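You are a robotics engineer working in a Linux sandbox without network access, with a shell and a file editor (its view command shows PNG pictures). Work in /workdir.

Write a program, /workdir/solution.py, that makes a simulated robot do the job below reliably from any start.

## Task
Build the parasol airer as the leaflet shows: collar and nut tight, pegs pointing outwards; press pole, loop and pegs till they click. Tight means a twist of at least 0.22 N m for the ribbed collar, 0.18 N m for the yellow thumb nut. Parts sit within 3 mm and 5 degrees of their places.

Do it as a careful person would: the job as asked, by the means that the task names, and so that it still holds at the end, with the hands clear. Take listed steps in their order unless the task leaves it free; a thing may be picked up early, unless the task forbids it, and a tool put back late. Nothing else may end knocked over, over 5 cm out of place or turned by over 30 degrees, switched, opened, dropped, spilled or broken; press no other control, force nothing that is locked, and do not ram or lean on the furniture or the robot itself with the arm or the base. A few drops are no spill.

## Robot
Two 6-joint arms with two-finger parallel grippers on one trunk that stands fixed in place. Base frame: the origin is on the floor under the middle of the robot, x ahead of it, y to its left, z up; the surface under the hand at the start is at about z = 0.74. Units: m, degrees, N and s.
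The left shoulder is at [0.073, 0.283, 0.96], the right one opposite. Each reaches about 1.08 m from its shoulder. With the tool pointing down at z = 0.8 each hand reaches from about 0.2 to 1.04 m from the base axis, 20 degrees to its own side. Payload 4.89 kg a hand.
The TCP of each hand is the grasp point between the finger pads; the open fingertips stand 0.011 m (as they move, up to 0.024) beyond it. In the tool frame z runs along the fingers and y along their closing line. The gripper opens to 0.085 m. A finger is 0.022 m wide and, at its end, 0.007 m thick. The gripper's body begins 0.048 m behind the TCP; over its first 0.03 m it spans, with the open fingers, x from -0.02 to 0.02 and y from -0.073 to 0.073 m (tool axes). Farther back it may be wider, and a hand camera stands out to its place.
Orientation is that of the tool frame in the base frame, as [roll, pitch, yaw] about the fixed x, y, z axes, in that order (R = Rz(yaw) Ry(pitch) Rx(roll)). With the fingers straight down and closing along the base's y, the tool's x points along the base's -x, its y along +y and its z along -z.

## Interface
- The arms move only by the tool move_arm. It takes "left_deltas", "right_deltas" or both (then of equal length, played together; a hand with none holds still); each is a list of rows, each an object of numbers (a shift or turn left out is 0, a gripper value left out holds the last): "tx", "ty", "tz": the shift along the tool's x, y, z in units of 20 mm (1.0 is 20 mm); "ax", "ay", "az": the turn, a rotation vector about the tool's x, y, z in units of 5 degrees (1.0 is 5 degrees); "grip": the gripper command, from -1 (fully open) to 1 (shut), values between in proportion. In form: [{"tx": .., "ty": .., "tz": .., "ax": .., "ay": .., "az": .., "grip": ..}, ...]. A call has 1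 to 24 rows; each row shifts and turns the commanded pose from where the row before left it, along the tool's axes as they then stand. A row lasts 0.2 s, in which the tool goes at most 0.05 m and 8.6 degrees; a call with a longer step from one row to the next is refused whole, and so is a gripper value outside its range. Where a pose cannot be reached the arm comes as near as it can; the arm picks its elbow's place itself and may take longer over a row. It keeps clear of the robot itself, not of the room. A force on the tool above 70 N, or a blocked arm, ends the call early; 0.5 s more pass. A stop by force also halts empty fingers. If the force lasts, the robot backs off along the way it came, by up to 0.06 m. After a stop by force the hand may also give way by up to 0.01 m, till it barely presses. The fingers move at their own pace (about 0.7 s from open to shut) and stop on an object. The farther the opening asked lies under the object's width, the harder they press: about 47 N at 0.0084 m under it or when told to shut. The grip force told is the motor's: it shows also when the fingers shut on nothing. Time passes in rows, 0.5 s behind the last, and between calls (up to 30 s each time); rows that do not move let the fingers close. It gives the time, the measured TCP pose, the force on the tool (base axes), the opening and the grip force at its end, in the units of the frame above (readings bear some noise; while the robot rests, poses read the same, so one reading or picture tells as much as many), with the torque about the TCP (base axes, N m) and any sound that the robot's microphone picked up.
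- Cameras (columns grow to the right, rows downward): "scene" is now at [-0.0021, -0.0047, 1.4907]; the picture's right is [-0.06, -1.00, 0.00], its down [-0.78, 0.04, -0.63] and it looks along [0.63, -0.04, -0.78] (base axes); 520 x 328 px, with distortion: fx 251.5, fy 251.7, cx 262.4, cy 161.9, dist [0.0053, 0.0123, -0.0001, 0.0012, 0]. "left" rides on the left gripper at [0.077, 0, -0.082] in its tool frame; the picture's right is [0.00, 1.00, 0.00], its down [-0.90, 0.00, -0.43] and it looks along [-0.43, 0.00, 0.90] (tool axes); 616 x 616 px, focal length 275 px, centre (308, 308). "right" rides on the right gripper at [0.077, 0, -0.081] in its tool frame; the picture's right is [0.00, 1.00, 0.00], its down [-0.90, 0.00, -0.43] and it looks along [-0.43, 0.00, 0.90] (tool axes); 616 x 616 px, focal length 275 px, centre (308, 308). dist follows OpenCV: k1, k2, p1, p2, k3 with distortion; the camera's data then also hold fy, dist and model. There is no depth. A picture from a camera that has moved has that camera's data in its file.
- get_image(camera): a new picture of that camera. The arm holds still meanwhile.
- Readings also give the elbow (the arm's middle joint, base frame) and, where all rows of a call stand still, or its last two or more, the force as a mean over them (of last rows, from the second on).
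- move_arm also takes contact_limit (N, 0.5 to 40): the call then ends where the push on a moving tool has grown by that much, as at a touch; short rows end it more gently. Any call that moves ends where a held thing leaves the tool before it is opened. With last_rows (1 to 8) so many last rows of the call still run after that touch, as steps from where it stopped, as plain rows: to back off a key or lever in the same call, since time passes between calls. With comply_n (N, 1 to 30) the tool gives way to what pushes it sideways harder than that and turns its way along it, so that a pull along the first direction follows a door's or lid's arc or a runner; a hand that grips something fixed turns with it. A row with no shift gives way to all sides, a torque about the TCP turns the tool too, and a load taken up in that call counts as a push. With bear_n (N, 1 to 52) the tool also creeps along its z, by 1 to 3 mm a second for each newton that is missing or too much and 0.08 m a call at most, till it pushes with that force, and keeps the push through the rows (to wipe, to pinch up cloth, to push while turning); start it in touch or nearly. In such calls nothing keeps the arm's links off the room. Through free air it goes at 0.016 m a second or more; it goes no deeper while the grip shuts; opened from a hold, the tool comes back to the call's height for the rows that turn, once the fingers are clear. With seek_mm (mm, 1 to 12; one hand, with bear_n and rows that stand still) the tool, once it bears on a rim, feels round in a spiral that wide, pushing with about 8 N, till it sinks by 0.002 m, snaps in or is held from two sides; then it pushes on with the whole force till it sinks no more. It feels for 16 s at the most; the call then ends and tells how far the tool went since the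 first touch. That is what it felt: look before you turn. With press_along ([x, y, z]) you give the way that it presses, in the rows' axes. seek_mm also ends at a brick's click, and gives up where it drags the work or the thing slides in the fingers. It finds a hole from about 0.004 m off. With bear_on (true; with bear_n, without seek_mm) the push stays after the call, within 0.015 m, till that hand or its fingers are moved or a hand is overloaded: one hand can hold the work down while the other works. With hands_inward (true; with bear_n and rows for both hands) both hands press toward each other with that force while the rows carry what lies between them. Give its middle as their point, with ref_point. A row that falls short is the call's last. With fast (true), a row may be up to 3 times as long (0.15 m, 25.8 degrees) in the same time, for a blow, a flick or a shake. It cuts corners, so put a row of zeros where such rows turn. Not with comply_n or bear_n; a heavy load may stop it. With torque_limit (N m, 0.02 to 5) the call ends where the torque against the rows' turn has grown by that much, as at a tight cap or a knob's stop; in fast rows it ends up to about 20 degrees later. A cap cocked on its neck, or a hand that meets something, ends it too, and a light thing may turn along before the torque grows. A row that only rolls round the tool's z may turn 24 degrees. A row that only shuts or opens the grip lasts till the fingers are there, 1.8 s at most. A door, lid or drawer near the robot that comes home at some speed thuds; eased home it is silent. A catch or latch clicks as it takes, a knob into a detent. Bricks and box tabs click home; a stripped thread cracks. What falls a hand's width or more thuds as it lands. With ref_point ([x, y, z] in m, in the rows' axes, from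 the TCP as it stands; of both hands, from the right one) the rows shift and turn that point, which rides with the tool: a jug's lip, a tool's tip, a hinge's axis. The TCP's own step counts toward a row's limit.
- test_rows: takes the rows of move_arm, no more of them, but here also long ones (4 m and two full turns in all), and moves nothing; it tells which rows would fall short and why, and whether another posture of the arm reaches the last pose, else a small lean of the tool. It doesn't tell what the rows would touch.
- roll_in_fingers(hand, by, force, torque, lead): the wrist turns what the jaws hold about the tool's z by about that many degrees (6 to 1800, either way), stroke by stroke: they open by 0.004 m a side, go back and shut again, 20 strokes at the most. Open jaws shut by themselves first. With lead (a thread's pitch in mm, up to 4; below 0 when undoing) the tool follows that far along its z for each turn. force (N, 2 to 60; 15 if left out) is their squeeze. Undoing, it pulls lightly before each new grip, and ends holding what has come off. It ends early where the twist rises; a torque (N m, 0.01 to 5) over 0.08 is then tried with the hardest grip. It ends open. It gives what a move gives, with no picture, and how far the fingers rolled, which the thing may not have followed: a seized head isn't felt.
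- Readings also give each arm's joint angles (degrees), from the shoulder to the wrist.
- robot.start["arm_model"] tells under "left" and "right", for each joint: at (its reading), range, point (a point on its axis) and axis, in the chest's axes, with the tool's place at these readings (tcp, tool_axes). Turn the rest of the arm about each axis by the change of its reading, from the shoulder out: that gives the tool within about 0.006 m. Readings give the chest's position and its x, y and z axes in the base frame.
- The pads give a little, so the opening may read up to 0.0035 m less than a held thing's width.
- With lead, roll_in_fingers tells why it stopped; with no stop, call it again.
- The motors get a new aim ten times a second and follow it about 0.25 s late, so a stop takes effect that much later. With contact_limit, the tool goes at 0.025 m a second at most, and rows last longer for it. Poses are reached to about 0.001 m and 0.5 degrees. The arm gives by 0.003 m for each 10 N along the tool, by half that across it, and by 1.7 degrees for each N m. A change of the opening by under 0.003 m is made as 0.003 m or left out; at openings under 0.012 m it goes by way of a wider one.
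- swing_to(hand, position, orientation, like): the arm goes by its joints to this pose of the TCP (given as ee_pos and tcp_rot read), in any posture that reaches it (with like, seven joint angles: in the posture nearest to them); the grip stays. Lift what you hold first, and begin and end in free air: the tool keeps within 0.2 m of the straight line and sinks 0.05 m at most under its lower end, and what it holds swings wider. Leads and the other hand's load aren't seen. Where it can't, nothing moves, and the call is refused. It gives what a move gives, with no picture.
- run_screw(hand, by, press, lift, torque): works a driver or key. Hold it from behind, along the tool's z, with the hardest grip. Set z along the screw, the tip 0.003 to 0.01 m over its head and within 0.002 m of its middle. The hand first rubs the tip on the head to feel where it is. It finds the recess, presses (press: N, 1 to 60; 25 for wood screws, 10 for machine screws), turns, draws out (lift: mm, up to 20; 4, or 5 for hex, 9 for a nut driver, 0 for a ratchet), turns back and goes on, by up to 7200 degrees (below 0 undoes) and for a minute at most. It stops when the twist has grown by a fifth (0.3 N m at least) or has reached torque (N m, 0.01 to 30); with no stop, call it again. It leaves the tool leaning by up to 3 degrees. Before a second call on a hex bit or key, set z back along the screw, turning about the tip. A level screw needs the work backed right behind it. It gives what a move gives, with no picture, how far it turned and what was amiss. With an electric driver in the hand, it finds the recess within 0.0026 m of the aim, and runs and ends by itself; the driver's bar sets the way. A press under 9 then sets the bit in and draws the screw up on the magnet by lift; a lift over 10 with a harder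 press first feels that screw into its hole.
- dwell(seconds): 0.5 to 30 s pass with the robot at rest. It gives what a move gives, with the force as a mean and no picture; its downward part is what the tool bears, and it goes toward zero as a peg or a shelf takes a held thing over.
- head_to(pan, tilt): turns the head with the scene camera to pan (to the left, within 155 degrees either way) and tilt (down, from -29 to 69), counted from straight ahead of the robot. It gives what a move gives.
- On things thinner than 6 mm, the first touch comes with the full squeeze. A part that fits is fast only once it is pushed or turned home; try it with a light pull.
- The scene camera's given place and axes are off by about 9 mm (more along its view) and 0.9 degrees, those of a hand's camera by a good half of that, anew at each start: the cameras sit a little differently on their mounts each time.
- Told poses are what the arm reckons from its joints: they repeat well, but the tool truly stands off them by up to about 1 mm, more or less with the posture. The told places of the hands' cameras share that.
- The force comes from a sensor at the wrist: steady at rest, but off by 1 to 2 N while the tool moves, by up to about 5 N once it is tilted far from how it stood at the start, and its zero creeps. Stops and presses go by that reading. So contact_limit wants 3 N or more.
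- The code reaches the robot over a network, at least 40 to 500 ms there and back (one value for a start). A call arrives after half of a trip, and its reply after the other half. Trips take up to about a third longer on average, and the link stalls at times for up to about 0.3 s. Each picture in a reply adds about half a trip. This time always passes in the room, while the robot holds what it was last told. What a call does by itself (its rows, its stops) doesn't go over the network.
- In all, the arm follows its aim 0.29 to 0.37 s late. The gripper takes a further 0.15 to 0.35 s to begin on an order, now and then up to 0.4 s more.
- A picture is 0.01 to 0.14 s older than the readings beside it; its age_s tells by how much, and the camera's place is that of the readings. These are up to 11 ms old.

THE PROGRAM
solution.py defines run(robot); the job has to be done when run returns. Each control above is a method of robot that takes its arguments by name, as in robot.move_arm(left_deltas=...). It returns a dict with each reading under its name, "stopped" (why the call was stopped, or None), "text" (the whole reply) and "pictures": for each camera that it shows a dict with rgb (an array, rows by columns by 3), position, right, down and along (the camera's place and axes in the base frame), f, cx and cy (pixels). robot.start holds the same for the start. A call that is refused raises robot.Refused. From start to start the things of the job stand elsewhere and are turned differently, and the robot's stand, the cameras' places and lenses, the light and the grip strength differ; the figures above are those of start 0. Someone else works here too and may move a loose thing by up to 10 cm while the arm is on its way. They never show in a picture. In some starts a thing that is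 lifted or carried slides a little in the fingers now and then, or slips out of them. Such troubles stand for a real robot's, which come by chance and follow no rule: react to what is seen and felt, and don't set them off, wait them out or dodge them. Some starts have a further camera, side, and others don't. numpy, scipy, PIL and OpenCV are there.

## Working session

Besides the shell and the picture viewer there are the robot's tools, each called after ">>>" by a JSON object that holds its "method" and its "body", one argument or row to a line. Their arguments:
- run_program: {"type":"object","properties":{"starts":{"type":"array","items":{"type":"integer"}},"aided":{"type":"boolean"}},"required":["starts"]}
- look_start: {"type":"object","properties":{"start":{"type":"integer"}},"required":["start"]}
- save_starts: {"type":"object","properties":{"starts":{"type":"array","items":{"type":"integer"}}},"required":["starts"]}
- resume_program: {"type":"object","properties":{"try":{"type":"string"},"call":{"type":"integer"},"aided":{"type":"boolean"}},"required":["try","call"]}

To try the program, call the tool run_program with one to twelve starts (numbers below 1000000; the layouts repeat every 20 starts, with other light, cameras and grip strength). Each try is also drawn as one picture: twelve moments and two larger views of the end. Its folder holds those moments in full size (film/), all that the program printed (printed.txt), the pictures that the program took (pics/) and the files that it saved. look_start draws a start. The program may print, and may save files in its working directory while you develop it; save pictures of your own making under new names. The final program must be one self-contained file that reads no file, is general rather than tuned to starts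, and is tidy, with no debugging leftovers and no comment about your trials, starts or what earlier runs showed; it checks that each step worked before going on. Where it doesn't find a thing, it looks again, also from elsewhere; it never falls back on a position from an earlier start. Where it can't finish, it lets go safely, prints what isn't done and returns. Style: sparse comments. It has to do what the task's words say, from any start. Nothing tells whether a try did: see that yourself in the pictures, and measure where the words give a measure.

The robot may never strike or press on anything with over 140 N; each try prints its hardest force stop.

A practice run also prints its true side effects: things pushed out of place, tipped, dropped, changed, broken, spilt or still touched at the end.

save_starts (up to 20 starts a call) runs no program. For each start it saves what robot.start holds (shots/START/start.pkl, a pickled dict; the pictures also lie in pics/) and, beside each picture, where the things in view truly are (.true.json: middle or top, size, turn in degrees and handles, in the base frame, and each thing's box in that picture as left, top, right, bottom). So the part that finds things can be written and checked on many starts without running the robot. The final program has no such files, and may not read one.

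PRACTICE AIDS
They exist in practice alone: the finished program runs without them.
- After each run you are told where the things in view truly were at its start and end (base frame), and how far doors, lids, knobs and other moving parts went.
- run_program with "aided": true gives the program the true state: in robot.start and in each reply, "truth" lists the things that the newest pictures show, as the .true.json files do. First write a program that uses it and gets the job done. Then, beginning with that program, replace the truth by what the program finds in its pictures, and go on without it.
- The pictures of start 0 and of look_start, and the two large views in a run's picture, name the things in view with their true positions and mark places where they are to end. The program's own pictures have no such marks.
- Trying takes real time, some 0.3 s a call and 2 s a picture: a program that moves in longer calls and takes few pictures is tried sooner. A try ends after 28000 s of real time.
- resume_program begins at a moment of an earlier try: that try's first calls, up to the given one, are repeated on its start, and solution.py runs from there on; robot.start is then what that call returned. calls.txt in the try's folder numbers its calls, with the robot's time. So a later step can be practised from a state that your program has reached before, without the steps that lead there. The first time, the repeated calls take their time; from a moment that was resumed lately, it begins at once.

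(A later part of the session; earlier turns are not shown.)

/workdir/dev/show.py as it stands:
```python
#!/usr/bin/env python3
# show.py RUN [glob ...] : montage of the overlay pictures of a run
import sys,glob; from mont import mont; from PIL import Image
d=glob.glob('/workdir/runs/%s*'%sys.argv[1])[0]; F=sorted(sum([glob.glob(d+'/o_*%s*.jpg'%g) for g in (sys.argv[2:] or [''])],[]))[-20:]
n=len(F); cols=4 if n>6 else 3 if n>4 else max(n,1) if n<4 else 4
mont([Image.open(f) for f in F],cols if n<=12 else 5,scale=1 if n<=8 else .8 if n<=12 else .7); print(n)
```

```bash
cd /workdir/dev; cat m9_handle.py mC_job.py m7_survey.py e_full.py
```

```text
from m8_grasp import *


# ---------------------------------------------------------------- planning how to take a part

def cheapest(options):
    return sorted((o for o in options if o[0] < np.inf), key=lambda o: o[0])


def varied(holds):
    """The best few of the holds at each place on the part."""
    places = {}
    for hold in holds:
        places.setdefault(tuple(np.round(hold.grasp.pose[:3, 3] / 0.02)), []).append(hold)
    return [hold for group in places.values() for hold in best_holds(group, 2, 20)]


class Planner(Survey):
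    def wary(self, holds):
        """Adds a cost to holds that are like one that has failed."""
        for hold, (hand, tool) in itertools.product(holds, self.failed):
            if hold.hand is hand and norm(hold.tool[:3, 3] - tool[:3, 3]) < 0.008 and np.abs(hold.tool - tool).max() < 0.25:
                hold.cost += 1.2
        return holds

    def picks(self, thing, also=(), without=(), fitting=False):
        thing.grasps = thing.grasps or ([] if fitting else found_grasps(thing))
        room = Room(self.things(thing, *without) + list(also), self.board)
        return self.wary(pick_holds(self.hands, thing, room, FITTING[thing.kind] + ([] if fitting or thing.kind == 'dish' else thing.grasps)))

    def fits(self, goals):
        room = Room(self.things(), self.board)
        return self.wary([Hold(hand, g, goal, room, PLAY_OUT, g.cost + goal.cost, goal.hover)
                          for hand in self.hands for goal in goals for g in FITTING[goal.kind]])

    def plan(self, things, goals):
        """The holds in turn that bring one of the things to one of the goals most easily, or None."""
        fitting, fits, others = [p for thing in things for p in self.picks(thing, fitting=True)], self.fits(goals), None
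        for _ in range(6):
            cost, way = self.direct(fitting, fits)
            if cost > 4.5:
                others = others or [self.picks(thing) for thing in things]
                good = [p for holds in others for hand in self.hands for p in varied([h for h in holds if h.hand is hand])]
                way = self.passed(good, fits, cost) or way
            if way is None or (way[0].is_reachable() and way[-1].is_reachable()):
                return way
        return None

    def direct(self, picks, fits):
        alike, best = {}, (np.inf, None)
        for f in fits:
            alike.setdefault((f.hand, f.grasp), []).append(f)
        for cost, p, f in cheapest((p.cost + f.cost, p, f) for p in picks for f in alike.get((p.hand, p.grasp), ()))[:1500]:
            if cost > best[0]:
                break
            if p.check() and f.check():
                best = min(best, (p.cost + f.cost + apart(p.tool, f.tool)[1] / 900, [p, f]), key=lambda way: way[0])
        return best

    def passed(self, picks, fits, limit=np.inf):
        """The best way that passes the part from one hand to the other, if it costs less than limit."""
        best, agree, met = None, {}, {}
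        for cost, p, f in cheapest((p.cost + f.cost + 1.5, p, f) for p in picks for f in fits if f.hand is not p.hand)[:8000]:
            if cost > limit or len(met) > 25:
                break
            if (p.grasp, f.grasp) not in agree:
                agree[p.grasp, f.grasp] = grips_agree(p.grasp, f.grasp)
            if agree[p.grasp, f.grasp] and f.check() and p.cost + f.cost + 1.5 < limit:
                if (p, f.grasp) not in met:
                    met[p, f.grasp] = self.meeting(p, f)
                if met[p, f.grasp]:
                    best, limit = [p, *met[p, f.grasp], f], p.cost + f.cost + 1.5
        return best

    def meeting(self, giving, taking):
        room = giving.room
        spots = [(4 * z + 0.3 * (y < 0), apply(self.board.pose, (-0.06, y, z))) for y in (0.24, -0.24) for z in (0.1, 0.15, 0.2, 0.27)]
        for _, pose in meetings(giving.hand, giving.grasp, taking.hand, taking.grasp, spots)[:80]:
            give, take = holds = [Hold(h.hand, h.grasp, giving.part.at(pose), room, ()) for h in (giving, taking)]
            if any(np.abs(h.tool - tool).max() < 0.03 for h in holds for _, tool in self.failed):
                continue
            if room.gap_to(give.part) > 0.015 and all(room.clearance(h.hand, h.tool @ shift(0, 0, -back), h.grasp.width + 0.014) > 0.012
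                                                      for h in holds for back in (0, BACK_OFF)):
                a, b = give.hand.links(give.tool), take.hand.links(take.tool)
                if np.min(norm(a[:, None, :3] - b[:, :3]) - a[:, None, 3] - b[:, 3]) > 0.04:
                    give.opening, take.opening = (h.grasp.width + 0.014 for h in holds)
                    return holds
        return None

    def resting_place(self, hand, grasp, thing):
        """A hold that lays a part down where there is most room about it."""
        room = Room(self.things(thing), self.board)
        spots = apply(self.board.pose, lifted(np.mgrid[-0.15:0.08:0.02, -0.34:0.35:0.02].reshape(2, -1).T, 0))
        flat = cKDTree(room.points[::5, :2])
        space = np.minimum(flat.query(spots[:, :2])[0], norm(spots - self.built[0].pose[:3, 3]) - 0.19)
        space = np.minimum(space, 0.07) - [0.03 * any(h.arm.posture(pointing_down(p + (0.04, 0, 0.06))) is None for h in self.hands) for p in spots]
        rests, odds = resting(thing.shape)
        hanging = frame((pointing_down((0, 0, 0)) @ inv(grasp.pose))[:3, :3]) @ shift(-thing.shape.middle)
        lowest = apply(hanging, np.vstack([thing.shape.hull, apply(grasp.pose, gripper(grasp.width).hull)]))[:, 2].min()
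        ways = [(0.01 * angle(T[2, :3], thing.pose[2, :3]), T) for T in rests[odds > 0.04]] + [(3, shift(0, 0, -lowest) @ hanging)]
        holds = []
        for k, (cost, T), yaw in itertools.product(np.argsort(0.02 * norm(spots[:, :2] - (0.3, 0)) - space)[:12:2], ways, range(0, 360, 30)):
            part = thing.at(shift(spots[k] + 2 * MM * Z) @ turn(Z, yaw) @ T)
            if part.pose[2, :3] @ grasp.pose[:3, 2] < -0.4:
                near = flat.query(apply(part.pose, part.shape.points[::40])[:, :2])[0].min()
                holds.append(Hold(hand, grasp, part, room, PLAY_IN, cost - 40 * min(near, 0.05) if near > 0.008 else np.inf))
        return first_reachable(self.wary(holds))

    def aside(self, thing):
        """The holds that take a thing and lay it down elsewhere, or None."""
        for pick in best_holds(self.picks(thing), 6):
            lay = pick.is_reachable() and self.resting_place(pick.hand, pick.grasp, thing)
            if lay:
                return [pick, lay]
        return None

    def hardship(self, thing, also, without):
        costs = [hold.cost for hold in best_holds(self.picks(thing, also, without), 6)]
        return np.mean(costs + [6] * (6 - len(costs)))

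    def dragging(self, thing):
        """A touch on top of a thing and the shift that drags it to where it is easiest to take, or None."""
        room = Room(self.things(thing), self.board)
        grasps = [g for g in touches(thing) if not room.surely_blocks(thing.pose @ g.pose, 0)]
        holds = best_holds(self.wary([Hold(hand, g, thing, room, (0,), g.cost) for hand in self.hands for g in grasps]), 80, 400)
        need, options = min(room.gap_to(thing.at(shift(MM * Z) @ thing.pose)), 0) - 0.5 * MM, []
        for direction in lifted(circle(1, 12), 0):
            for steps in range(1, 19):
                way = 0.008 * steps * direction
                moved = thing.at(shift(way) @ thing.pose)
                free = [h for h in (holds if steps == 1 else free) if room.clearance(h.hand, shift(way) @ h.tool, 0) > 1.5 * MM]
                if (not free or room.gap_to(moved.at(shift(MM * Z) @ moved.pose)) < need
                        or self.board.distance(np.array([moved.middle, thing.middle])) @ (1, -1) > 0.01):
                    break
                if steps in (3, 6, 10, 18):
                    moved.grasps = thing.grasps
                    options.append((self.hardship(moved, [], self.loose) + free[0].cost / 3 + steps / 20 + self.random.random() / 2, free, way))
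        return next(((hold, way) for _, free, way in cheapest(options) for hold in free[:3]
                     if all(Route(hold.hand, room, 0, None).leads_out(shift(k * way) @ hold.tool @ shift(0, 0, -BACK_OFF)) for k in (0, 1))), None)

    def neighbours(self, thing):
        return sorted((t for t in self.loose if t is not thing and norm(t.middle - thing.middle) < 0.17),
                      key=lambda t: t.distance(apply(thing.pose, thing.shape.points[::9])).min())

    def blockers(self, thing):
        """The loose things that keep the fingers from a thing."""
        near = self.neighbours(thing)
        hold = near and first_reachable(self.picks(thing, without=near))
        if not hold:
            return []
        poses = [hold.tool @ shift(0, 0, -back) for back in (0, 0.02, BACK_OFF)] + [hold.lift()]
        return [t for t in near if any(Room([t], self.board).clearance(hold.hand, T, hold.opening) < 0.7 * MM for T in poses)] or near[:2]
from mB_build import *


# ---------------------------------------------------------------- the job

ORDER = ('dish', 'gasket', 'collar', 'pole', 'hub', 'arm', 'disc', 'nut', 'loop', 'peg')


class Job(Airer):
    def __init__(self, robot):
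        super().__init__(robot)
        self.asides, self.troubled, self.checked = 0, False, set()

    def canopy(self, kind):
        """The arms, or the pegs, as they will stand in the end."""
        seat = JOINTS['arm'].seat @ (JOINTS['peg'].seat if kind == 'peg' else np.eye(4))
        return [Thing(kind, self.fitted('hub')[0].pose @ turn(Z, spin) @ seat) for spin in range(0, 360, 60)]

    def will_be_covered(self, thing, kind):
        """Whether the arms, or the pegs, will make a loose part harder to take."""
        if kind not in thing.covered:
            gone = [t for t in self.loose if ORDER.index(t.kind) <= ORDER.index(thing.kind)]
            thing.covered[kind] = (norm((thing.middle - self.built[0].middle)[:2]) < 0.33 and
                                   self.hardship(thing, self.canopy(kind), gone) > min(self.hardship(thing, [], gone) + 0.6, 5))
        return thing.covered[kind]

    def remove(self, thing, kind, depth=2):
        """Fits a loose thing if its turn has come, else lays it aside, clears its way or drags it out; says whether it did."""
        holds = thing.kind == kind and self.plan([thing], self.places(kind))
        if holds:
            self.add(holds)
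            return True
        if self.asides > 24:
            return False
        holds = self.aside(thing)
        if not holds and depth and any(self.remove(other, kind, depth - 1) for other in self.blockers(thing)):
            return True
        touch = not holds and self.dragging(thing)
        if not holds and not touch:
            return depth and any(self.remove(other, kind, 0) for other in self.neighbours(thing)[:3])
        self.asides += 1
        if holds:
            self.lay_down(self.fetch(holds))
        else:
            self.drag(*touch)
        self.look_again(self.spot)
        return True

    def step(self, kind):
        """Fits one part of a kind, or moves one thing to that end."""
        if not any(t.kind == kind and is_sure(t) for t in self.loose):
            self.search([kind])
        things = [t for t in self.loose if t.kind == kind]
        things = [t for t in things if is_sure(t)] or things
        if not things:
            raise Trouble(f'no {kind} is to be seen')
        if KIT[kind] > 1:
            urgent = [t for t in self.loose if self.will_be_covered(t, kind)]
            urgent.sort(key=lambda t: (t.kind == kind, norm(t.middle - self.built[0].middle)))
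            log('urgent', [(t.kind, v1(t.middle - self.board.pose[:3, 3], 1000, 0)) for t in urgent])
            if any(self.remove(thing, kind) for thing in urgent):
                return
        holds = self.plan(things, self.places(kind))
        if holds:
            self.add(holds)
        elif not any(self.remove(thing, kind) for thing in things):
            self.spot = things[0].middle
            raise Trouble(f'there is no way to take the {kind}')

    def check_arms(self):
        seen = self.see_arms()
        for arm in self.fitted('arm'):
            if arm not in seen and not self.sits(arm, self.views_of(arm.middle, CLOSE_VIEWS, 0.2, 3)):
                self.built.remove(arm)

    def work(self):
        """Does the next piece of the job; says whether there was one."""
        for kind in ORDER:
            for thing in [t for t in self.fitted(kind) if not t.home]:
                self.send_home(thing)
                return True
            if len(self.fitted(kind)) < KIT[kind]:
                self.checked.discard(kind)
                self.step(kind)
                return True
            if kind in ('arm', 'nut', 'peg') and kind not in self.checked:
                self.check_arms() if kind == 'arm' else self.straighten_arms()
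                self.checked.add(kind)
                return True
        return False

    def recover(self):
        for spot in self.free_hands():
            if spot is not None:
                self.look_again(spot, 0.26 if norm((spot - self.built[0].middle)[:2]) < 0.2 else 0.1)
        self.search([kind for kind in KIT if KIT[kind] > sum(t.kind == kind for t in self.built + self.loose)])

    def build(self):
        troubles, best = 0, 0
        while troubles < 12:
            try:
                checkpoint(self, '%03d' % self.robot.n)
                if self.troubled:
                    self.recover()
                    self.troubled = False
                if not self.work():
                    return
            except Exception as trouble:
                log('TROUBLE', repr(trouble), '' if isinstance(trouble, Trouble) else traceback.format_exc()[-700:])
                self.troubled, done = True, sum(t.home for t in self.built)
                troubles, best = 1 if done > best else troubles + 1, max(best, done)

    def leave(self):
        for tidy in (self.free_hands, lambda: self.make_room(self.left), lambda: self.make_room(self.right)):
            with contextlib.suppress(Trouble):
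                tidy()
        for kind in ORDER:
            short = KIT[kind] - sum(t.home for t in self.fitted(kind))
            if short:
                print(f'Not done: {kind} ({short} of {KIT[kind]})')
from m6_move import *


# ---------------------------------------------------------------- getting to know the table

LEVEL = 0.749
KIT = dict(peg=6, arm=6, dish=1, hub=1, disc=1, nut=1, gasket=1, collar=1, loop=1, pole=1)
ROUND_VIEWS = ((0, 3), (-75, 28), (-145, 26), (0, 30), (75, 28), (145, 26))
CLOSE_VIEWS = ((0, 3), (-40, 32), (-115, 30), (115, 30), (40, 32), (0, 30), (-75, 40), (75, 40))
SEARCH_SPOTS = ((-0.05, 0.26, 0.1), (-0.05, 0, 0.26), (-0.05, -0.26, 0.1), (-0.05, -0.55, 0.1), (0.1, 0.3, 0.1), (0.1, -0.3, 0.1))


class Survey(Rig):
    def survey(self):
        """Finds the board, corrects both hand cameras, and finds the parts."""
        picture = self.robot.start['pictures']['scene']
        rough = find_board(View(picture, frame(camera_axes(picture), picture['position'])), LEVEL)[1]
        views = {hand: [] for hand in self.hands}
        for yaw, slant in ROUND_VIEWS:
            goals = {h: looking_at(h, apply(rough, (-0.03, h.side * 0.23, 0)), 0.32, yaw, slant) for h in self.hands}
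            self.play({h: self.track(h, [goals[h]], 0.09, 22) for h in self.hands}, fast=True)
            for hand in self.hands:
                views[hand].append(self.snap(hand))
        places = [self.correct(hand, views[hand], rough) for hand in self.hands]
        origin = self.left.arm.between(*places)[0](0.5)
        self.board = Thing('board', origin)
        for hand, place in zip(self.hands, places):
            hand.offset = origin[:3, 3] - place[:3, 3]
            hand.pose, hand.aim = shift(hand.offset) @ hand.pose, shift(hand.offset) @ hand.aim
            for view in views[hand]:
                view.pose = origin @ inv(place) @ view.pose
                view.grey = grey_of(view, self.board)
        self.built, self.fixed = [Thing('foot', origin)], [Thing('racks', origin)]
        both = views[self.left] + views[self.right]
        self.fixed.append(find_leaflet(both, self.board, self.things()))
        for kind, count in KIT.items():
            side = dict(peg=1, arm=1, pole=0).get(kind, -1)
            low, high = origin[:3, 3] + [(-0.27, -0.47 if side < 0 else -0.13, -0.014), (0.2, 0.47 if side > 0 else 0.13, 0.1)]
            self.loose += find(views[self.left if side > 0 else self.right] if side else both, kind, count, low, high, self.things(), self.board)

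    def correct(self, hand, views, rough):
        """Corrects a hand camera's mount from its views; returns where they put the board."""
        pads = Thing('pads', np.eye(4), pad_edges(hand.gap))
        mean = dict(views[0].picture, rgb=np.uint8(np.mean([v.rgb for v in views], 0)))
        mount = place_on_fingers(mean, hand.mount, pads)
        for view in views:
            view.pose = view.pose @ inv(hand.mount) @ mount
        foot = fit(views, Thing('foot', rough), slack((20, 20, 3), 0.01), searches=4)
        board = fit(views, Thing('board', foot.pose), slack((4, 4, 2), (0.01, 0.01, 3)), [foot], pivot=foot.middle, searches=3)
        change, move = calibrate(views, View(mean, mount), pads, [Thing(kind, board.pose) for kind in ('foot', 'racks', 'board')])
        hand.mount = mount @ change
        return move @ board.pose

    def views_of(self, point, rounds, distance=0.25, enough=5):
        """Pictures of a point from those of these sides (yaw, slant) that the nearer hand can get to."""
        hand = self.left if point[1] > 0 else self.right
        self.make_room(hand, looking_at(hand, point, distance, 0, 0))
        room, views = self.room(hand), []
        for yaw, slant in rounds:
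            poses = (looking_at(hand, point, distance + more, yaw, slant) for more in (0, 0.05, 0.1, 0.15))
            goal = next((T for T in poses if room.clearance(hand, T, OPEN) > 0.015 and T[2, 3] > self.board.pose[2, 3] + 0.1), None)
            if goal is not None and len(views) < enough:
                with contextlib.suppress(Trouble):
                    self.travel(hand, goal, OPEN, room)
                    views.append(self.snap(hand))
        return views

    def missing(self, kind):
        return KIT[kind] - sum(t.kind == kind for t in self.built + [t for t in self.loose if is_sure(t)])

    def look_again(self, point, height=0.1):
        """Looks closely at a part of the table: checks what is known there, and finds what is not."""
        point = np.array([*point[:2], self.board.pose[2, 3]])
        offset = self.random.uniform(-15, 15)
        views = self.views_of(point, [(yaw + offset, slant) for yaw, slant in CLOSE_VIEWS])
        if len(views) < 3:
            return
        low, high = point - (0.2, 0.2, 0.014), point + (0.2, 0.2, height)
        self.follow_airer(views)
        for thing in [t for t in self.loose if np.all(np.abs(t.middle - point)[:2] < 0.17)]:
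            others = self.things(thing)
            seen = levelled(views, settle(views, thing, others, 1.2, 3, limit=400), others, point[2])
            log('again', thing.kind, rel(self, seen.pose), '%.2f -> %.2f seen %.0f moved %.1f' % (thing.merit, seen.merit, seen.seen, 1000 * apart(seen.pose, thing.pose)[0]))
            if seen.seen > 60 or not is_sure(thing):
                self.loose.remove(thing)
                self.loose += [seen] if is_sure(seen) else []
        for kind in KIT:
            count = self.missing(kind)
            if count > 0:
                doubtful = [t for t in self.loose if t.kind == kind and not is_sure(t)]
                found = find(views, kind, count, low, high, self.things(), self.board)
                log('found', kind, [rel(self, t.pose) + ' %.2f' % t.merit for t in found])
                self.loose = [t for t in self.loose if t not in doubtful] + sorted(doubtful + found, key=lambda t: -t.merit)[:count]
        draw(self, 'again', views[0], [t for t in self.loose if norm(t.middle - point) < 0.25], size=880)

    def search(self, kinds):
        """Goes over the table until the parts of these kinds have all been seen well."""
        for x, y, height in SEARCH_SPOTS:
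            if any(self.missing(kind) > 0 for kind in kinds):
                self.look_again(apply(self.board.pose, (x, y, 0)), height)

    def follow_airer(self, views):
        """Finds the airer anew if it does not stand where it stood."""
        airer = self.built[0].carrying(self.built)
        seen = fit(views, airer, slack((2, 2, 0.1), (0.01, 0.01, 2)), self.fixed, limit=120)
        log('airer', difference(airer.pose, seen.pose, self.board.pose, airer.middle), '%.2f %.0f' % (seen.support, seen.seen))
        if seen.seen > 300 and seen.support < 0.3:
            starts = [airer.at(shift(x, y, 0) @ airer.pose) for x, y in itertools.product(np.arange(-0.1, 0.11, 0.025), repeat=2)]
            best = max((fit(views[:2], t, slack((10, 10, 0.1), (0.01, 0.01, 6)), searches=3, limit=40) for t in starts), key=lambda t: t.support)
            best = best_fit(views, best, slack((2, 2, 0.1), (0.01, 0.01, 8)), self.fixed, limit=120)
            log('airer moved?', difference(airer.pose, best.pose, self.board.pose, airer.middle), '%.2f' % best.support)
            if best.support > seen.support + 0.15:
                self.move_built(best.pose @ inv(airer.pose), self.built)

    def move_built(self, move, things):
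        for thing in things:
            thing.pose = move @ thing.pose


@guarded
def run(robot):
    job=fresh(robot,Job); job.survey()
    log('survey',pr(job.board.pose),' '.join('%s%.2f'%(t.kind[:2],t.merit) for t in job.loose))
    job.search(('arm','peg'))
    job.build(); job.leave()
    log('END',job.robot.last['t'])
```

```bash
cd /workdir; cat dev/lg2.sh; grep -nE "TROUBLE|^airer|^star|^plan|^drag|no route" runs/024_start30/log.txt | sed -n 10,200p | cut -c1-125
```

```text
#!/bin/bash
# lg2.sh RUN [width]: only the program's own log lines (no robot replies)
cat /workdir/runs/$1*/log.txt | grep -v -E '^#[0-9]+ t|^== |^ +|^Type|^Trace|^twist|^urgent \[\]' | sed -E 's/^(plan [a-z]+ \([^)]*\)) \([^)]*\)/\1/; s/ o[0-9]+ \([^)]*\) \([^)]*\)//g' | uniq | cut -c1-${2:-150}
133:TROUBLE Trouble('the gasket slipped in the fingers') 
145:airer (0.6 -0.3 0.0) (-0.0 0.0 0.0) 0.48 808
156:airer (0.7 0.6 0.0) (-0.0 -0.0 0.0) 0.46 522
161:plan gasket (-100.0 -341.5 10.0) (-0.0 -0.0 0.0) right 0.32 w57 o73 (-100.0 -341.5 30.8) (-180.0 -0.0 -105.0) | right 0.7
169:TROUBLE Trouble('the gasket slipped in the fingers') 
181:airer (0.5 -0.3 0.0) (-0.0 0.0 0.0) 0.50 817
192:airer (0.9 0.3 0.0) (-0.0 -0.0 0.0) 0.43 416
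197:plan gasket (-99.6 -341.6 10.0) (-0.0 -0.0 0.0) right 0.34 w57 o73 (-99.6 -341.6 30.8) (-180.0 -0.0 -90.0) | right 0.80 w
207:TROUBLE Trouble('the gasket is not held as it was') 
219:airer (0.7 -0.1 0.0) (-0.0 0.0 -0.0) 0.50 645
231:airer (0.1 -2.5 0.0) (-0.0 -0.0 0.0) 0.61 2264
236:plan gasket (-99.3 -341.8 10.0) (-0.0 -0.0 0.0) right 0.39 w57 o73 (-99.3 -341.8 30.8) (-180.0 -0.0 -90.0) | right 0.79 w
264:plan collar (-94.8 -252.4 0.0) (0.0 0.0 57.2) right 0.18 w58 o75 (-94.8 -252.4 22.4) (-180.0 -0.0 -167.8) | right 0.06 w5
302:plan pole (-164.7 99.4 19.8) (90.1 -29.4 0.1) left 1.94 w16 o32 (-154.4 10.4 36.9) (-144.2 -29.6 70.5) | left 2.18 w16 o2
332:plan hub (-3.9 -148.7 -0.0) (0.0 -0.0 -148.9) right 0.13 w57 o73 (-3.9 -148.7 27.8) (-180.0 0.0 -158.9) | right 0.00 w57 
356:plan arm (101.7 70.6 4.7) (91.0 -1.3 139.1) left 0.21 w12 o28 (60.9 114.2 28.1) (-179.0 0.0 139.1) | left 0.93 w12 o26 (-
390:plan peg (-106.5 135.9 7.2) (93.3 -25.7 -59.9) left 1.41 w13 o29 (-55.5 155.2 34.9) (-147.9 -35.4 -169.8) | left -0.22 w1
411:airer (0.3 -1.4 0.0) (-0.0 0.0 -0.0) 0.50 1681
418:plan arm (-50.1 137.9 4.6) (90.1 -1.3 98.2) left 2.23 w10 o26 (-59.0 136.0 30.0) (178.6 -20.0 -171.4) | left 0.50 w10 o24
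455:plan arm (-43.2 351.8 31.9) (3.7 16.0 15.1) left 0.66 w10 o26 (-15.3 357.5 51.0) (176.3 -16.0 -164.9) | left 1.19 w10 o20
480:plan arm (-16.0 213.7 18.9) (0.3 -0.0 0.2) left 0.71 w10 o26 (6.0 213.6 47.2) (179.7 0.0 -179.8) | left 1.15 w10 o20 (-33
505:plan arm (47.7 300.3 29.8) (-4.6 19.7 -13.6) left 0.87 w10 o26 (77.6 295.4 48.9) (-175.4 -19.7 166.4) | left 1.57 w10 o20
530:plan arm (-97.5 320.4 4.9) (89.6 -0.9 -157.5) left 0.30 w12 o28 (-174.7 294.4 28.3) (179.6 0.0 -157.5) | left 0.93 w12 o2
573:star (-0.1 -3.4 -0.0) (0.0 -0.0 0.3) 0.57
581:plan disc (-167.8 -247.3 7.5) (-0.0 -0.0 0.0) right 0.15 w57 o73 (-167.8 -247.3 28.3) (-180.0 -0.0 -90.0) | right 0.16 w5
604:plan nut (-170.1 -385.0 0.0) (0.0 0.0 177.7) right 0.29 w32 o48 (-170.1 -385.0 26.1) (-180.0 0.0 -167.3) | right 0.02 w32
657:star (0.9 -0.6 0.0) (0.0 0.0 -3.9) 0.41
711:star (0.1 -0.5 0.0) (0.0 -0.0 -0.3) 0.42
719:plan loop (80.7 -171.6 10.9) (99.0 1.3 35.8) right 0.89 w35 o51 (98.1 -195.1 26.9) (178.7 -0.0 -54.2) | right 1.01 w35 o4
762:plan peg (-99.6 207.4 71.5) (-0.1 2.2 -179.4) right 1.45 w14 o30 (-103.7 207.4 98.9) (-179.9 -2.2 0.6) | right 0.21 w14 o
794:plan peg (-99.9 283.1 71.5) (-0.1 2.4 -179.2) left 1.08 w14 o30 (-104.0 283.0 98.8) (179.9 2.4 -179.2) | left 1.20 w14 o2
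825:plan peg (-99.8 245.3 71.5) (-0.1 2.4 -179.3) left 1.08 w14 o30 (-103.9 245.2 98.8) (179.9 2.4 -179.3) | left 1.70 w14 o2
856:plan peg (-146.0 249.0 15.4) (80.6 -0.7 161.0) left 0.21 w13 o29 (-175.8 223.2 30.7) (179.3 -0.0 -109.0) | left 0.80 w13 
913:TROUBLE Trouble('the peg did not stay in its place') 
920:airer (0.9 -1.1 -0.0) (0.0 -0.0 0.1) 0.47 7087
927:airer (1.3 1.2 0.0) (0.0 -0.0 1.0) 0.55 2001
935:airer (1.1 -1.0 -0.0) (0.0 -0.0 0.3) 0.42 8921
948:airer (1.5 1.1 0.0) (0.0 0.0 -0.7) 0.47 1756
960:airer (2.4 0.1 -0.0) (0.0 -0.0 -0.2) 0.47 115
968:airer (2.4 1.6 -0.0) (0.0 0.0 0.0) 0.60 1373
983:airer (2.4 0.9 0.0) (0.0 -0.0 -0.4) 0.49 1194
987:plan peg (-26.4 -254.9 16.0) (80.5 -0.3 88.7) right 0.20 w13 o29 (-60.0 -234.2 31.1) (179.7 0.0 178.7) | right 0.66 w13 o
1029:plan peg (108.4 368.7 16.0) (80.8 0.5 -167.2) left 1.45 w13 o29 (92.4 347.6 46.7) (179.5 0.0 102.8) | left 0.66 w13 o27 
1041:TROUBLE Trouble('the right hand did not arrive') 
1056:airer (0.8 0.2 0.0) (0.0 0.0 -1.3) 0.47 1590
1066:airer (0.7 0.5 0.0) (0.0 -0.0 -0.9) 0.53 2794
1073:airer (0.8 1.1 0.0) (0.0 -0.0 -0.7) 0.53 2201
1080:airer (-0.1 -1.1 -0.0) (0.0 -0.0 -0.8) 0.36 9562
1083:plan peg (-110.8 61.9 194.2) (12.1 41.6 144.5) left 1.38 w8 o24 (-132.1 84.0 202.6) (-168.3 39.4 143.9) | left -0.76 w8 
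1094:TROUBLE Trouble('the peg is caught on something') 
1102:airer (-2.4 0.2 -0.0) (-0.0 -0.0 -2.1) 0.41 7924
1105:plan peg (-110.7 65.4 195.3) (11.0 39.4 143.6) right 2.46 w14 o30 (-118.1 77.1 217.9) (-171.0 19.7 139.6) | right 2.13 w
1119:TROUBLE Trouble('the peg is caught on something') 
1133:airer (-7.3 2.8 -0.0) (-0.0 -0.0 -1.8) 0.40 8055
1136:plan peg (-82.7 -230.0 16.6) (81.0 -0.1 -120.1) right 0.20 w13 o29 (-63.1 -264.4 31.8) (-179.9 0.0 149.9) | right 0.69 w
1162:TROUBLE Trouble('the left hand did not arrive') 
1167:TROUBLE Trouble('the left hand did not arrive') 
1185:airer (-4.9 0.0 -0.0) (0.0 -0.0 -0.2) 0.17 1572
1186:airer moved? (-18.1 -5.7 0.0) (-0.0 -0.0 -13.8) 0.45
1199:airer (-0.2 0.1 0.0) (0.0 -0.0 -0.0) 0.46 2963
1202:plan peg (10.4 -280.5 16.8) (80.9 -0.5 89.4) left 0.69 w13 o29 (-23.6 -260.3 32.1) (179.5 0.0 179.4) | left 0.89 w13 o27
1250:plan peg (-120.8 -57.7 186.9) (0.1 0.6 -154.2) left 1.07 w29 o45 (-127.2 -63.0 215.1) (179.4 0.0 115.8) | left -1.99 w29
1255:TROUBLE Trouble('the peg is not where it was') 
1264:airer (-4.4 3.5 0.0) (-0.0 -0.0 -1.2) 0.29 8197
1265:airer moved? (-5.1 4.1 -0.0) (-0.0 -0.0 -5.8) 0.34
1269:plan peg (-149.4 -25.6 187.8) (0.0 1.0 -171.5) left 0.54 w29 o45 (-157.7 -25.9 210.4) (179.0 0.0 98.5) | left -1.99 w29 
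1281:TROUBLE Trouble('the peg is caught on something') 
1289:airer (-3.6 -0.6 -0.0) (0.0 -0.0 -0.7) 0.19 7388
1290:airer moved? (-10.8 -0.1 -0.0) (0.0 -0.0 -5.5) 0.37
1293:plan peg (-115.7 86.6 194.3) (16.6 44.1 122.9) left 0.87 w14 o30 (-113.3 92.2 214.6) (-168.2 0.0 111.2) | left -0.61 w14
1305:TROUBLE Trouble('the peg is caught on something') 
1314:airer (-4.3 5.6 -0.0) (-0.0 -0.0 2.0) 0.39 7659
1321:airer (-3.6 6.9 0.0) (0.0 -0.0 2.1) 0.52 2282
1329:airer (1.6 1.1 0.0) (-0.0 0.0 -0.3) 0.18 10687
1330:airer moved? (-4.9 5.7 0.0) (-0.0 -0.0 1.8) 0.38
1333:plan peg (-118.6 93.0 194.6) (15.8 40.7 121.8) left 1.16 w8 o24 (-127.0 120.6 204.9) (-167.3 19.5 115.6) | left -1.30 w8
1344:TROUBLE Trouble('the peg is caught on something') 
1352:airer (-2.5 3.5 -0.0) (-0.0 -0.0 -0.2) 0.40 8165
1355:plan peg (-121.3 96.4 194.6) (13.8 39.8 120.4) left 1.18 w14 o30 (-121.2 109.1 219.8) (-168.8 19.6 115.3) | left -1.33 w
1367:TROUBLE Trouble('the peg is caught on something') 
1376:airer (-6.1 7.1 -0.0) (-0.0 -0.0 0.5) 0.34 6779
1379:plan peg (-125.7 101.3 195.2) (11.9 37.3 118.2) left 0.61 w14 o30 (-124.3 107.3 216.1) (-170.6 0.0 110.9) | left -0.78 w
1390:TROUBLE Trouble('the peg is caught on something') 
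1400:airer (-2.7 2.6 -0.0) (-0.0 -0.0 -0.0) 0.18 7065
1401:airer moved? (-9.9 11.7 0.0) (0.0 0.0 -0.4) 0.40
1404:plan peg (-128.4 104.8 195.8) (9.7 36.5 116.9) left 0.78 w8 o24 (-136.2 129.8 209.1) (-171.8 19.8 114.0) | left -1.50 w8
1424:airer (-3.4 -2.2 -0.0) (0.0 -0.0 -1.2) 0.18 3265
1425:airer moved? (-9.6 -8.9 -0.0) (-0.0 -0.0 11.0) 0.43
1430:plan peg (-16.1 -206.8 6.5) (1.4 -72.3 -150.7) right 0.36 w14 o30 (-62.8 -234.3 28.1) (-179.6 0.0 -149.4) | right 0.53 w
1481:star (-0.8 0.6 -0.0) (-0.0 -0.0 0.0) 0.37
1513:star (0.1 0.3 0.0) (-0.0 0.0 0.1) 0.46
```

```bash
cd /workdir; sed -n '880,921p;1029,1045p' runs/024_start30/log.txt | cut -c1-190 | sed -E 's/ M\([^)]*\)//; s/position=.*\] ([LR]) p/\1 p/'; ls runs/024_start30/o_*.jpg | sed 's/.*o_//; s/.jpg//' | sort -n | tail -62 | tr '\n' ' '
```

```text
held peg (2.0 0.3 2.4) (0.0 -0.1 -0.8) 0.51 46
goal (1.0 5.8 0.0) (0.0 0.0 -0.3) 0.65 103
#763 t1759 n3  R p(-116.0 62.5 233.6) e(2.6 0.7 -0.3) 0.5 F(-0 -1 -0) g13.2/46 
#764 t1761 n9 contact_limit=7 R p(-116.3 62.2 224.4) e(2.3 0.4 12.5) 0.5 F(-0 -0 3) g13.2/47 row 6 (right hand): TOUCH
#765 t1762 swing_to R p(-116.3 62.2 224.7) e(2.3 0.4 12.8) 0.5 F(0 -0 2) g13.2/47 
height 7.8 (2.1 0.4)
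height 7.8 (2.1 0.4)
height 7.8 (2.1 0.4)
height 7.8 (2.1 0.4)
#766 t1764 n2  R p(-116.4 62.4 223.9) e(-0.1 0.2 2.2) 0.1 F(-0 -0 5) g13.2/46 
#768 t1765 n2  R p(-116.3 62.4 223.3) e(0.0 0.2 4.6) 0.1 F(-1 -0 9) g13.2/47 J[34.1, 41.1, 0.0, 58.7, 99.8, 90.1, -117.4] TEST every row is in reach 
#770 t1767 n2  R p(-116.5 62.4 222.8) e(-0.2 0.2 7.1) 0.3 F(-1 1 15) g13.2/46 J[34.1, 41.0, 0.0, 59.0, 100.1, 90.0, -117.5] TEST every row is in reach 
#772 t1768 n2  R p(-116.8 62.7 222.4) e(-0.5 0.5 9.7) 0.4 F(-2 1 19) g13.2/47 J[34.1, 41.0, 0.0, 59.1, 100.3, 90.1, -117.4] TEST every row is in reach 
#774 t1770 n2  R p(-116.4 62.9 221.5) e(-0.1 0.7 11.8) 0.5 F(-2 0 23) g13.2/46 J[34.1, 41.1, 0.0, 59.2, 100.5, 90.1, -117.4] TEST every row is in reach 
#776 t1771 n2  R p(-115.2 62.4 218.5) e(1.1 0.2 11.8) 0.5 F(0 -1 22) g13.2/47 J[34.1, 41.2, 0.0, 59.4, 100.9, 90.2, -117.5] TEST every row is in reach 
#778 t1773 n2  R p(-115.3 62.7 216.2) e(1.0 0.5 12.5) 0.6 F(-0 -2 24) g13.2/47 J[34.1, 41.3, 0.0, 59.6, 101.2, 90.2, -117.4] TEST every row is in reach 
#780 t1775 n2  R p(-115.3 63.0 214.7) e(1.0 0.8 14.0) 0.6 F(-1 -0 27) g13.2/47 J[34.1, 41.3, 0.0, 59.8, 101.5, 90.1, -117.5] TEST every row is in reach 
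#782 t1776 n2  R p(-115.9 63.3 212.5) e(0.4 1.1 14.8) 0.7 F(-2 0 27) g13.2/47 J[34.1, 41.3, 0.0, 60.1, 101.9, 90.0, -117.5] TEST every row is in reach 
#784 t1778 n2  R p(-116.0 63.7 211.5) e(0.3 1.5 16.8) 0.8 F(-3 1 32) g13.2/47 J[34.1, 41.3, 0.0, 60.3, 102.2, 90.1, -117.5] TEST every row is in reach 
#786 t1780 n2  R p(-116.3 63.9 210.9) e(0.0 1.7 19.2) 0.9 F(-3 1 36) g13.2/47 J[34.2, 41.3, 0.0, 60.6, 102.6, 90.2, -117.4] TEST every row is in reach 
#788 t1781 n2  R p(-116.0 63.9 208.7) e(0.3 1.7 20.0) 1.1 F(-3 0 37) g13.2/47 J[34.2, 41.3, 0.0, 60.8, 103.0, 90.2, -117.4] TEST every row is in reach 
#789 t1783 swing_to R p(-115.3 63.3 211.1) e(1.0 1.1 22.4) 1.3 F(2 -2 6) g13.2/47 
height -5.8 (3.7 1.7)
#790 t1785 n1  R p(-115.1 63.2 212.2) e(0.2 -0.1 1.1) 0.1 F(-0 -0 -0) g23.9/0 
#791 t1787 n6  R p(-116.4 63.9 259.4) e(-0.3 0.9 -2.8) 0.0 F(-0 -0 -0) g23.9/0 
after peg (-0.0 -3.6 0.1) (-0.7 0.4 -0.5) 0.20 105
#793 t1791 n11  R p(-100.1 -419.7 268.0) e(0.2 0.3 -2.0) 0.3 F(-0 0 -0) g23.9/0 
#794 t1792 n3  R p(-100.1 -419.3 267.9) e(0.2 0.7 -2.1) 0.3 F(-0 0 -0) g23.9/0 
#795 t1795 n8  L p(-71.0 62.2 271.9) e(-0.3 -0.4 -0.7) 0.2 F(-1 -2 -1) g27.3/0 
#796 t1797 n1  L p(-71.0 62.5 272.0) e(-0.3 -0.1 -0.6) 0.3 F(-1 -2 -1) g85.3/0 
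#798 t1800 n5  L p(-129.8 68.7 283.3) e(0.0 0.5 -0.6) 0.5 F(-0 -1 -1) g85.3/0 
#800 t1802 n7  L p(-122.1 68.2 283.5) e(-0.1 0.4 -0.6) 0.3 F(-1 -2 -2) g85.3/0 
after peg (-0.4 -0.0 0.0) (0.0 0.0 -0.0) 0.14 400
TROUBLE Trouble('the peg did not stay in its place') 
== checkpoint 801 call 801
#802 t1806 n9  L p(-71.9 60.9 260.7) e(-0.4 0.3 -0.2) 0.2 F(-2 -2 -1) g85.3/0 
#804 t1808 n5  L p(-146.1 69.4 164.7) e(-0.0 -0.1 -0.2) 0.3 F(0 -1 -1) g85.3/0 
#806 t1811 n7  L p(-103.2 106.7 208.9) e(-0.3 0.6 -0.4) 0.3 F(-1 -2 -2) g85.3/0 
#808 t1816 n18  L p(-54.3 -30.2 295.3) e(-0.7 0.2 -0.6) 0.3 F(-1 -2 -1) g85.3/0 
#810 t1819 n7  L p(-153.2 5.3 207.5) e(-0.0 0.0 0.2) 0.4 F(-0 -1 -0) g85.3/0 
airer (0.9 -1.1 -0.0) (0.0 -0.0 0.1) 0.47 7087
found peg []
plan peg (108.4 368.7 16.0) (80.8 0.5 -167.2) left 1.45 w13 o29 (92.4 347.6 46.7) (179.5 0.0 102.8) | left 0.66 w13 o27 (-35.1 249.8 145.8) (-180.0 -40.4 -140.0) | right 0.71 w14 o28 (-84.9 
#935 t2028 n12  L p(92.0 347.7 95.7) e(-0.3 0.2 -1.0) 0.1 F(-1 -2 -1) g23.1/0 
#936 t2029 n1  L p(92.1 347.5 95.8) e(-0.2 0.0 -0.9) 0.1 F(-1 -1 -1) g28.3/0 
pre peg (-0.1 0.8 0.0) (-0.1 -0.3 0.3) 0.70 155
#938 t2033 n12 contact_limit=10 L p(92.3 348.5 46.0) e(-0.3 0.2 -0.7) 0.1 F(-1 -1 -1) g28.3/0 
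#939 t2034 n1  L p(92.2 348.5 46.1) e(-0.4 0.2 -0.6) 0.1 F(-1 -1 -0) g12.8/47 
#940 t2037 n7 contact_limit=15 L p(93.0 348.5 77.9) e(0.4 0.2 -0.8) 0.1 F(-1 -1 -2) g12.8/47 
#941 t2041 n13  L p(-35.0 250.2 145.0) e(-0.1 0.3 -0.8) 0.2 F(-2 -2 -2) g12.8/46 
held peg (-0.6 -0.1 0.1) (-0.5 -0.3 -0.4) 0.61 121
#944 t2045 n14  R p(-96.7 179.4 196.9) e(-3.2 0.4 -2.9) 0.2 F(1 0 -1) g26.0/0 J[30.6, 45.5, 0.0, 76.9, 158.4, 55.5, 81.7] TEST every row is in reach 
#946 t2047 n3  R p(-96.5 179.1 197.0) e(-3.0 0.1 -2.8) 0.1 F(1 0 -0) g26.0/0 J[30.6, 45.5, 0.0, 76.9, 158.4, 55.5, 81.7] TEST every row is in reach 
#947 t2048 swing_to R p(-96.5 179.2 197.0) e(-3.0 0.2 -2.8) 0.1 F(1 -0 -0) g26.0/0 
TROUBLE Trouble('the right hand did not arrive') 
== checkpoint 947 call 947
#948 t2052 n14  R p(-100.5 -420.1 269.7) e(-0.2 -0.1 -0.3) 0.2 F(-0 -0 -0) g26.0/0 
#949 t2059 n24  L p(-66.3 -208.6 230.8) e(-0.3 0.1 -1.1) 0.3 F(-1 -2 -1) g12.8/47 
#950 t2061 n6  L p(-78.7 -258.3 79.0) e(-0.5 0.1 -1.6) 0.2 F(-1 -1 -1) g12.8/46 
762_hover_peg 792_after_peg 801_after_peg 811_again 821_again 831_again 849_again 863_again 874_again 895_again 899_pre_peg 905_held_peg 910_take 910_take0 919_held_peg 919_hover_peg 937_pre_peg 942_held_peg 965_again 977_again 987_again 997_again 1000_pre_peg 1018_again 1023_pre_peg 1048_again 1052_pre_peg 1058_held_peg 1066_take 1066_take0 1104_again 1121_again 1125_pre_peg 1131_held_peg 1141_take 1141_take0 1158_held_peg 1158_hover_peg 1179_pre_peg 1191_again 1194_pre_peg 1213_again 1216_pre_peg 1236_again 1246_again 1257_again 1260_pre_peg 1278_again 1281_pre_peg 1301_again 1304_pre_peg 1324_again 1327_pre_peg 1354_again 1357_pre_peg 1364_held_peg 1371_take 1371_take0 1386_held_peg 1386_hover_peg 1410_arms 1437_arms 
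```

```bash
cd /workdir/dev; python3 show.py 024_start30 762_hover_peg 792_after_peg 801_after_peg 997_again 1000_pre_peg 1179_pre_peg 1194_pre_peg 1327_pre_peg; cd ..; sed -n '1162,1168p;1250,1282p' runs/024_start30/log.txt | cut -c1-170 | sed -E 's/ M\([^)]*\)//; s/position=.*\] ([LR]) p/\1 p/' | grep -v "g85"; sed -n '1155,1161p' runs/024_start30/log.txt | cut -c1-250
```

```text
8
TROUBLE Trouble('the left hand did not arrive') 
== checkpoint 1077 call 1077
#1079 t2312 n24  L p(-39.9 -245.7 117.7) e(-1.9 1.3 -5.1) 0.7 F(-1 -1 -1) g13.7/47 J[34.9, 63.3, 0.0, 32.8, 95.5, 90.2, 4.6] TEST every row is in reach
#1081 t2314 n3  L p(-39.9 -245.6 117.9) e(-1.9 1.4 -4.9) 0.7 F(-1 -1 -1) g13.7/46 J[34.8, 63.3, 0.0, 32.8, 95.5, 90.1, 4.6] TEST every row is in reach 
#1082 t2315 swing_to L p(-39.9 -245.6 117.8) e(-1.9 1.4 -5.0) 0.7 F(-1 -1 -1) g13.7/47 
TROUBLE Trouble('the left hand did not arrive') 
== checkpoint 1082 call 1082
plan peg (-120.8 -57.7 186.9) (0.1 0.6 -154.2) left 1.07 w29 o45 (-127.2 -63.0 215.1) (179.4 0.0 115.8) | left -1.99 w29 o45 (-63.6 -253.1 91.6) (-180.0 -0.1 150.0)
#1176 t2484 n8  R p(-100.3 -420.4 269.3) e(-0.0 -0.4 -0.7) 0.3 F(0 1 0) g23.1/0 
#1177 t2487 n10  L p(-126.5 -63.3 264.8) e(1.2 -0.2 -0.3) 0.3 F(-0 -0 -1) g26.9/0 
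#1178 t2489 n1  L p(-126.3 -63.0 264.8) e(1.4 0.1 -0.3) 0.3 F(-0 -1 -1) g46.0/0 
pre peg (0.9 -1.6 0.0) (0.1 0.1 0.7) 0.02 87
TROUBLE Trouble('the peg is not where it was') 
== checkpoint 1179 call 1179
#1180 t2492 n10  L p(-100.2 420.4 268.6) e(-0.5 0.3 -1.4) 0.5 F(-0 -1 -1) g46.0/0 
#1181 t2495 n8  R p(-88.1 -50.8 208.6) e(0.1 0.7 -1.8) 0.2 F(-0 -0 1) g23.1/0 
#1182 t2496 n1  R p(-88.1 -51.1 208.8) e(0.1 0.4 -1.6) 0.3 F(0 -0 0) g84.8/0 
#1184 t2499 n5  R p(-188.0 -34.6 203.8) e(-0.0 -0.6 -0.7) 0.2 F(-1 1 -0) g84.8/0 
#1186 t2502 n7  R p(-114.4 19.9 249.1) e(-0.0 0.3 -0.9) 0.2 F(-1 -0 0) g84.8/0 
#1188 t2506 n15  R p(-76.8 -125.5 249.0) e(-0.3 -0.0 -1.0) 0.3 F(0 0 0) g84.8/0 
#1190 t2509 n7  R p(-167.0 -114.6 203.5) e(-0.2 0.1 -1.0) 0.1 F(0 0 -0) g84.8/0 
airer (-4.4 3.5 0.0) (-0.0 -0.0 -1.2) 0.29 8197
airer moved? (-5.1 4.1 -0.0) (-0.0 -0.0 -5.8) 0.34
again peg (-121.5 -57.8 187.4) (0.2 0.9 -153.7) 0.00 -> 0.02 seen 682 moved 0.9
found peg ['(-149.4 -25.6 187.8) (0.0 1.0 -171.5) 0.56']
urgent []
plan peg (-149.4 -25.6 187.8) (0.0 1.0 -171.5) left 0.54 w29 o45 (-157.7 -25.9 210.4) (179.0 0.0 98.5) | left -1.99 w29 o45 (-66.2 -251.5 86.1) (-180.0 -0.0 150.0)
#1192 t2542 n8  R p(-100.8 -420.3 269.4) e(-0.5 -0.3 -0.6) 0.1 F(-0 0 0) g84.8/0 
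#1193 t2545 n9  L p(-158.0 -26.5 259.8) e(0.5 -0.6 -0.6) 0.2 F(-0 -1 -1) g46.0/0 
pre peg (0.3 -2.9 0.0) (0.1 -0.2 0.3) 0.62 138
#1195 t2549 n12 contact_limit=10 L p(-156.8 -28.9 210.4) e(0.7 -0.3 -0.1) 0.3 F(0 -1 -0) g46.0/0 
#1196 t2551 n1  L p(-157.6 -29.5 210.8) e(-0.1 -0.9 0.3) 0.3 F(-3 -2 0) g29.6/47 
#1197 t2553 n7 contact_limit=15 L p(-157.9 -29.1 218.5) e(-0.4 -0.5 -24.0) 0.4 F(-7 -2 -2) g29.6/47 row 4 (left hand): TOUCH
#1198 t2554 swing_to L p(-158.8 -29.8 217.8) e(-1.3 -1.2 -24.7) 0.5 F(-4 -2 -4) g29.6/47 
#1199 t2556 n3 contact_limit=8 L p(-160.3 -30.0 215.5) e(-2.8 -1.4 3.0) 0.5 F(-7 -2 -2) g29.6/47 row 3 (left hand): TOUCH
#1200 t2557 swing_to L p(-161.4 -30.4 214.7) e(-3.9 -1.8 2.2) 0.7 F(-4 -2 -4) g29.6/46 
#1201 t2560 n1  L p(-161.7 -30.9 213.7) e(-0.3 -0.5 -1.0) 0.0 F(0 -1 -1) g45.1/0 
#1202 t2561 n5  L p(-160.9 -30.2 264.2) e(1.2 0.5 0.5) 0.0 F(-0 -1 -2) g45.1/0 
TROUBLE Trouble('the peg is caught on something') 
== checkpoint 1202 call 1202
#1069 t2291 n1  R p(-54.9 -267.9 136.0) e(1.6 0.0 1.7) 0.2 F(2 0 -0) M(0.02 0.13 0.20) g26.9/0 
#1070 t2293 n5  R p(-39.2 -297.9 176.0) e(2.0 -0.6 1.9) 0.0 F(2 0 0) M(-0.03 0.13 0.22) g26.9/0 
#1071 t2296 n7  R p(-98.5 -420.4 271.7) e(1.8 -0.4 1.7) 0.1 F(-0 1 -0) M(-0.13 -0.05 0.03) g26.9/0 
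#1072 t2297 n3  R p(-98.5 -420.3 271.6) e(1.8 -0.3 1.6) 0.1 F(-0 1 -0) M(-0.13 -0.03 0.04) g26.9/0 
#1074 t2302 n19  L p(-100.5 91.7 251.3) e(0.3 -0.0 4.8) 0.6 F(1 -4 5) M(0.09 -0.03 0.14) g14.1/47 J[12.6, 20.0, 0.0, 87.5, 107.6, 89.7, -14.3] TEST every row is in reach 
#1076 t2304 n3  L p(-100.5 91.6 251.2) e(0.3 -0.1 4.7) 0.6 F(2 -4 5) M(0.07 -0.03 0.14) g14.1/47 J[12.6, 20.0, 0.0, 87.6, 107.7, 89.6, -14.2] TEST every row is in reach 
#1077 t2306 swing_to position=[0.64 0.15 1.  ] orientation=[-179.7    0.2  153.1] L p(-99.7 91.3 252.9) e(1.1 -0.4 6.4) 1.0 F(3 -5 2) M(-0.03 -0.26 0.16) g14.1/47 
```

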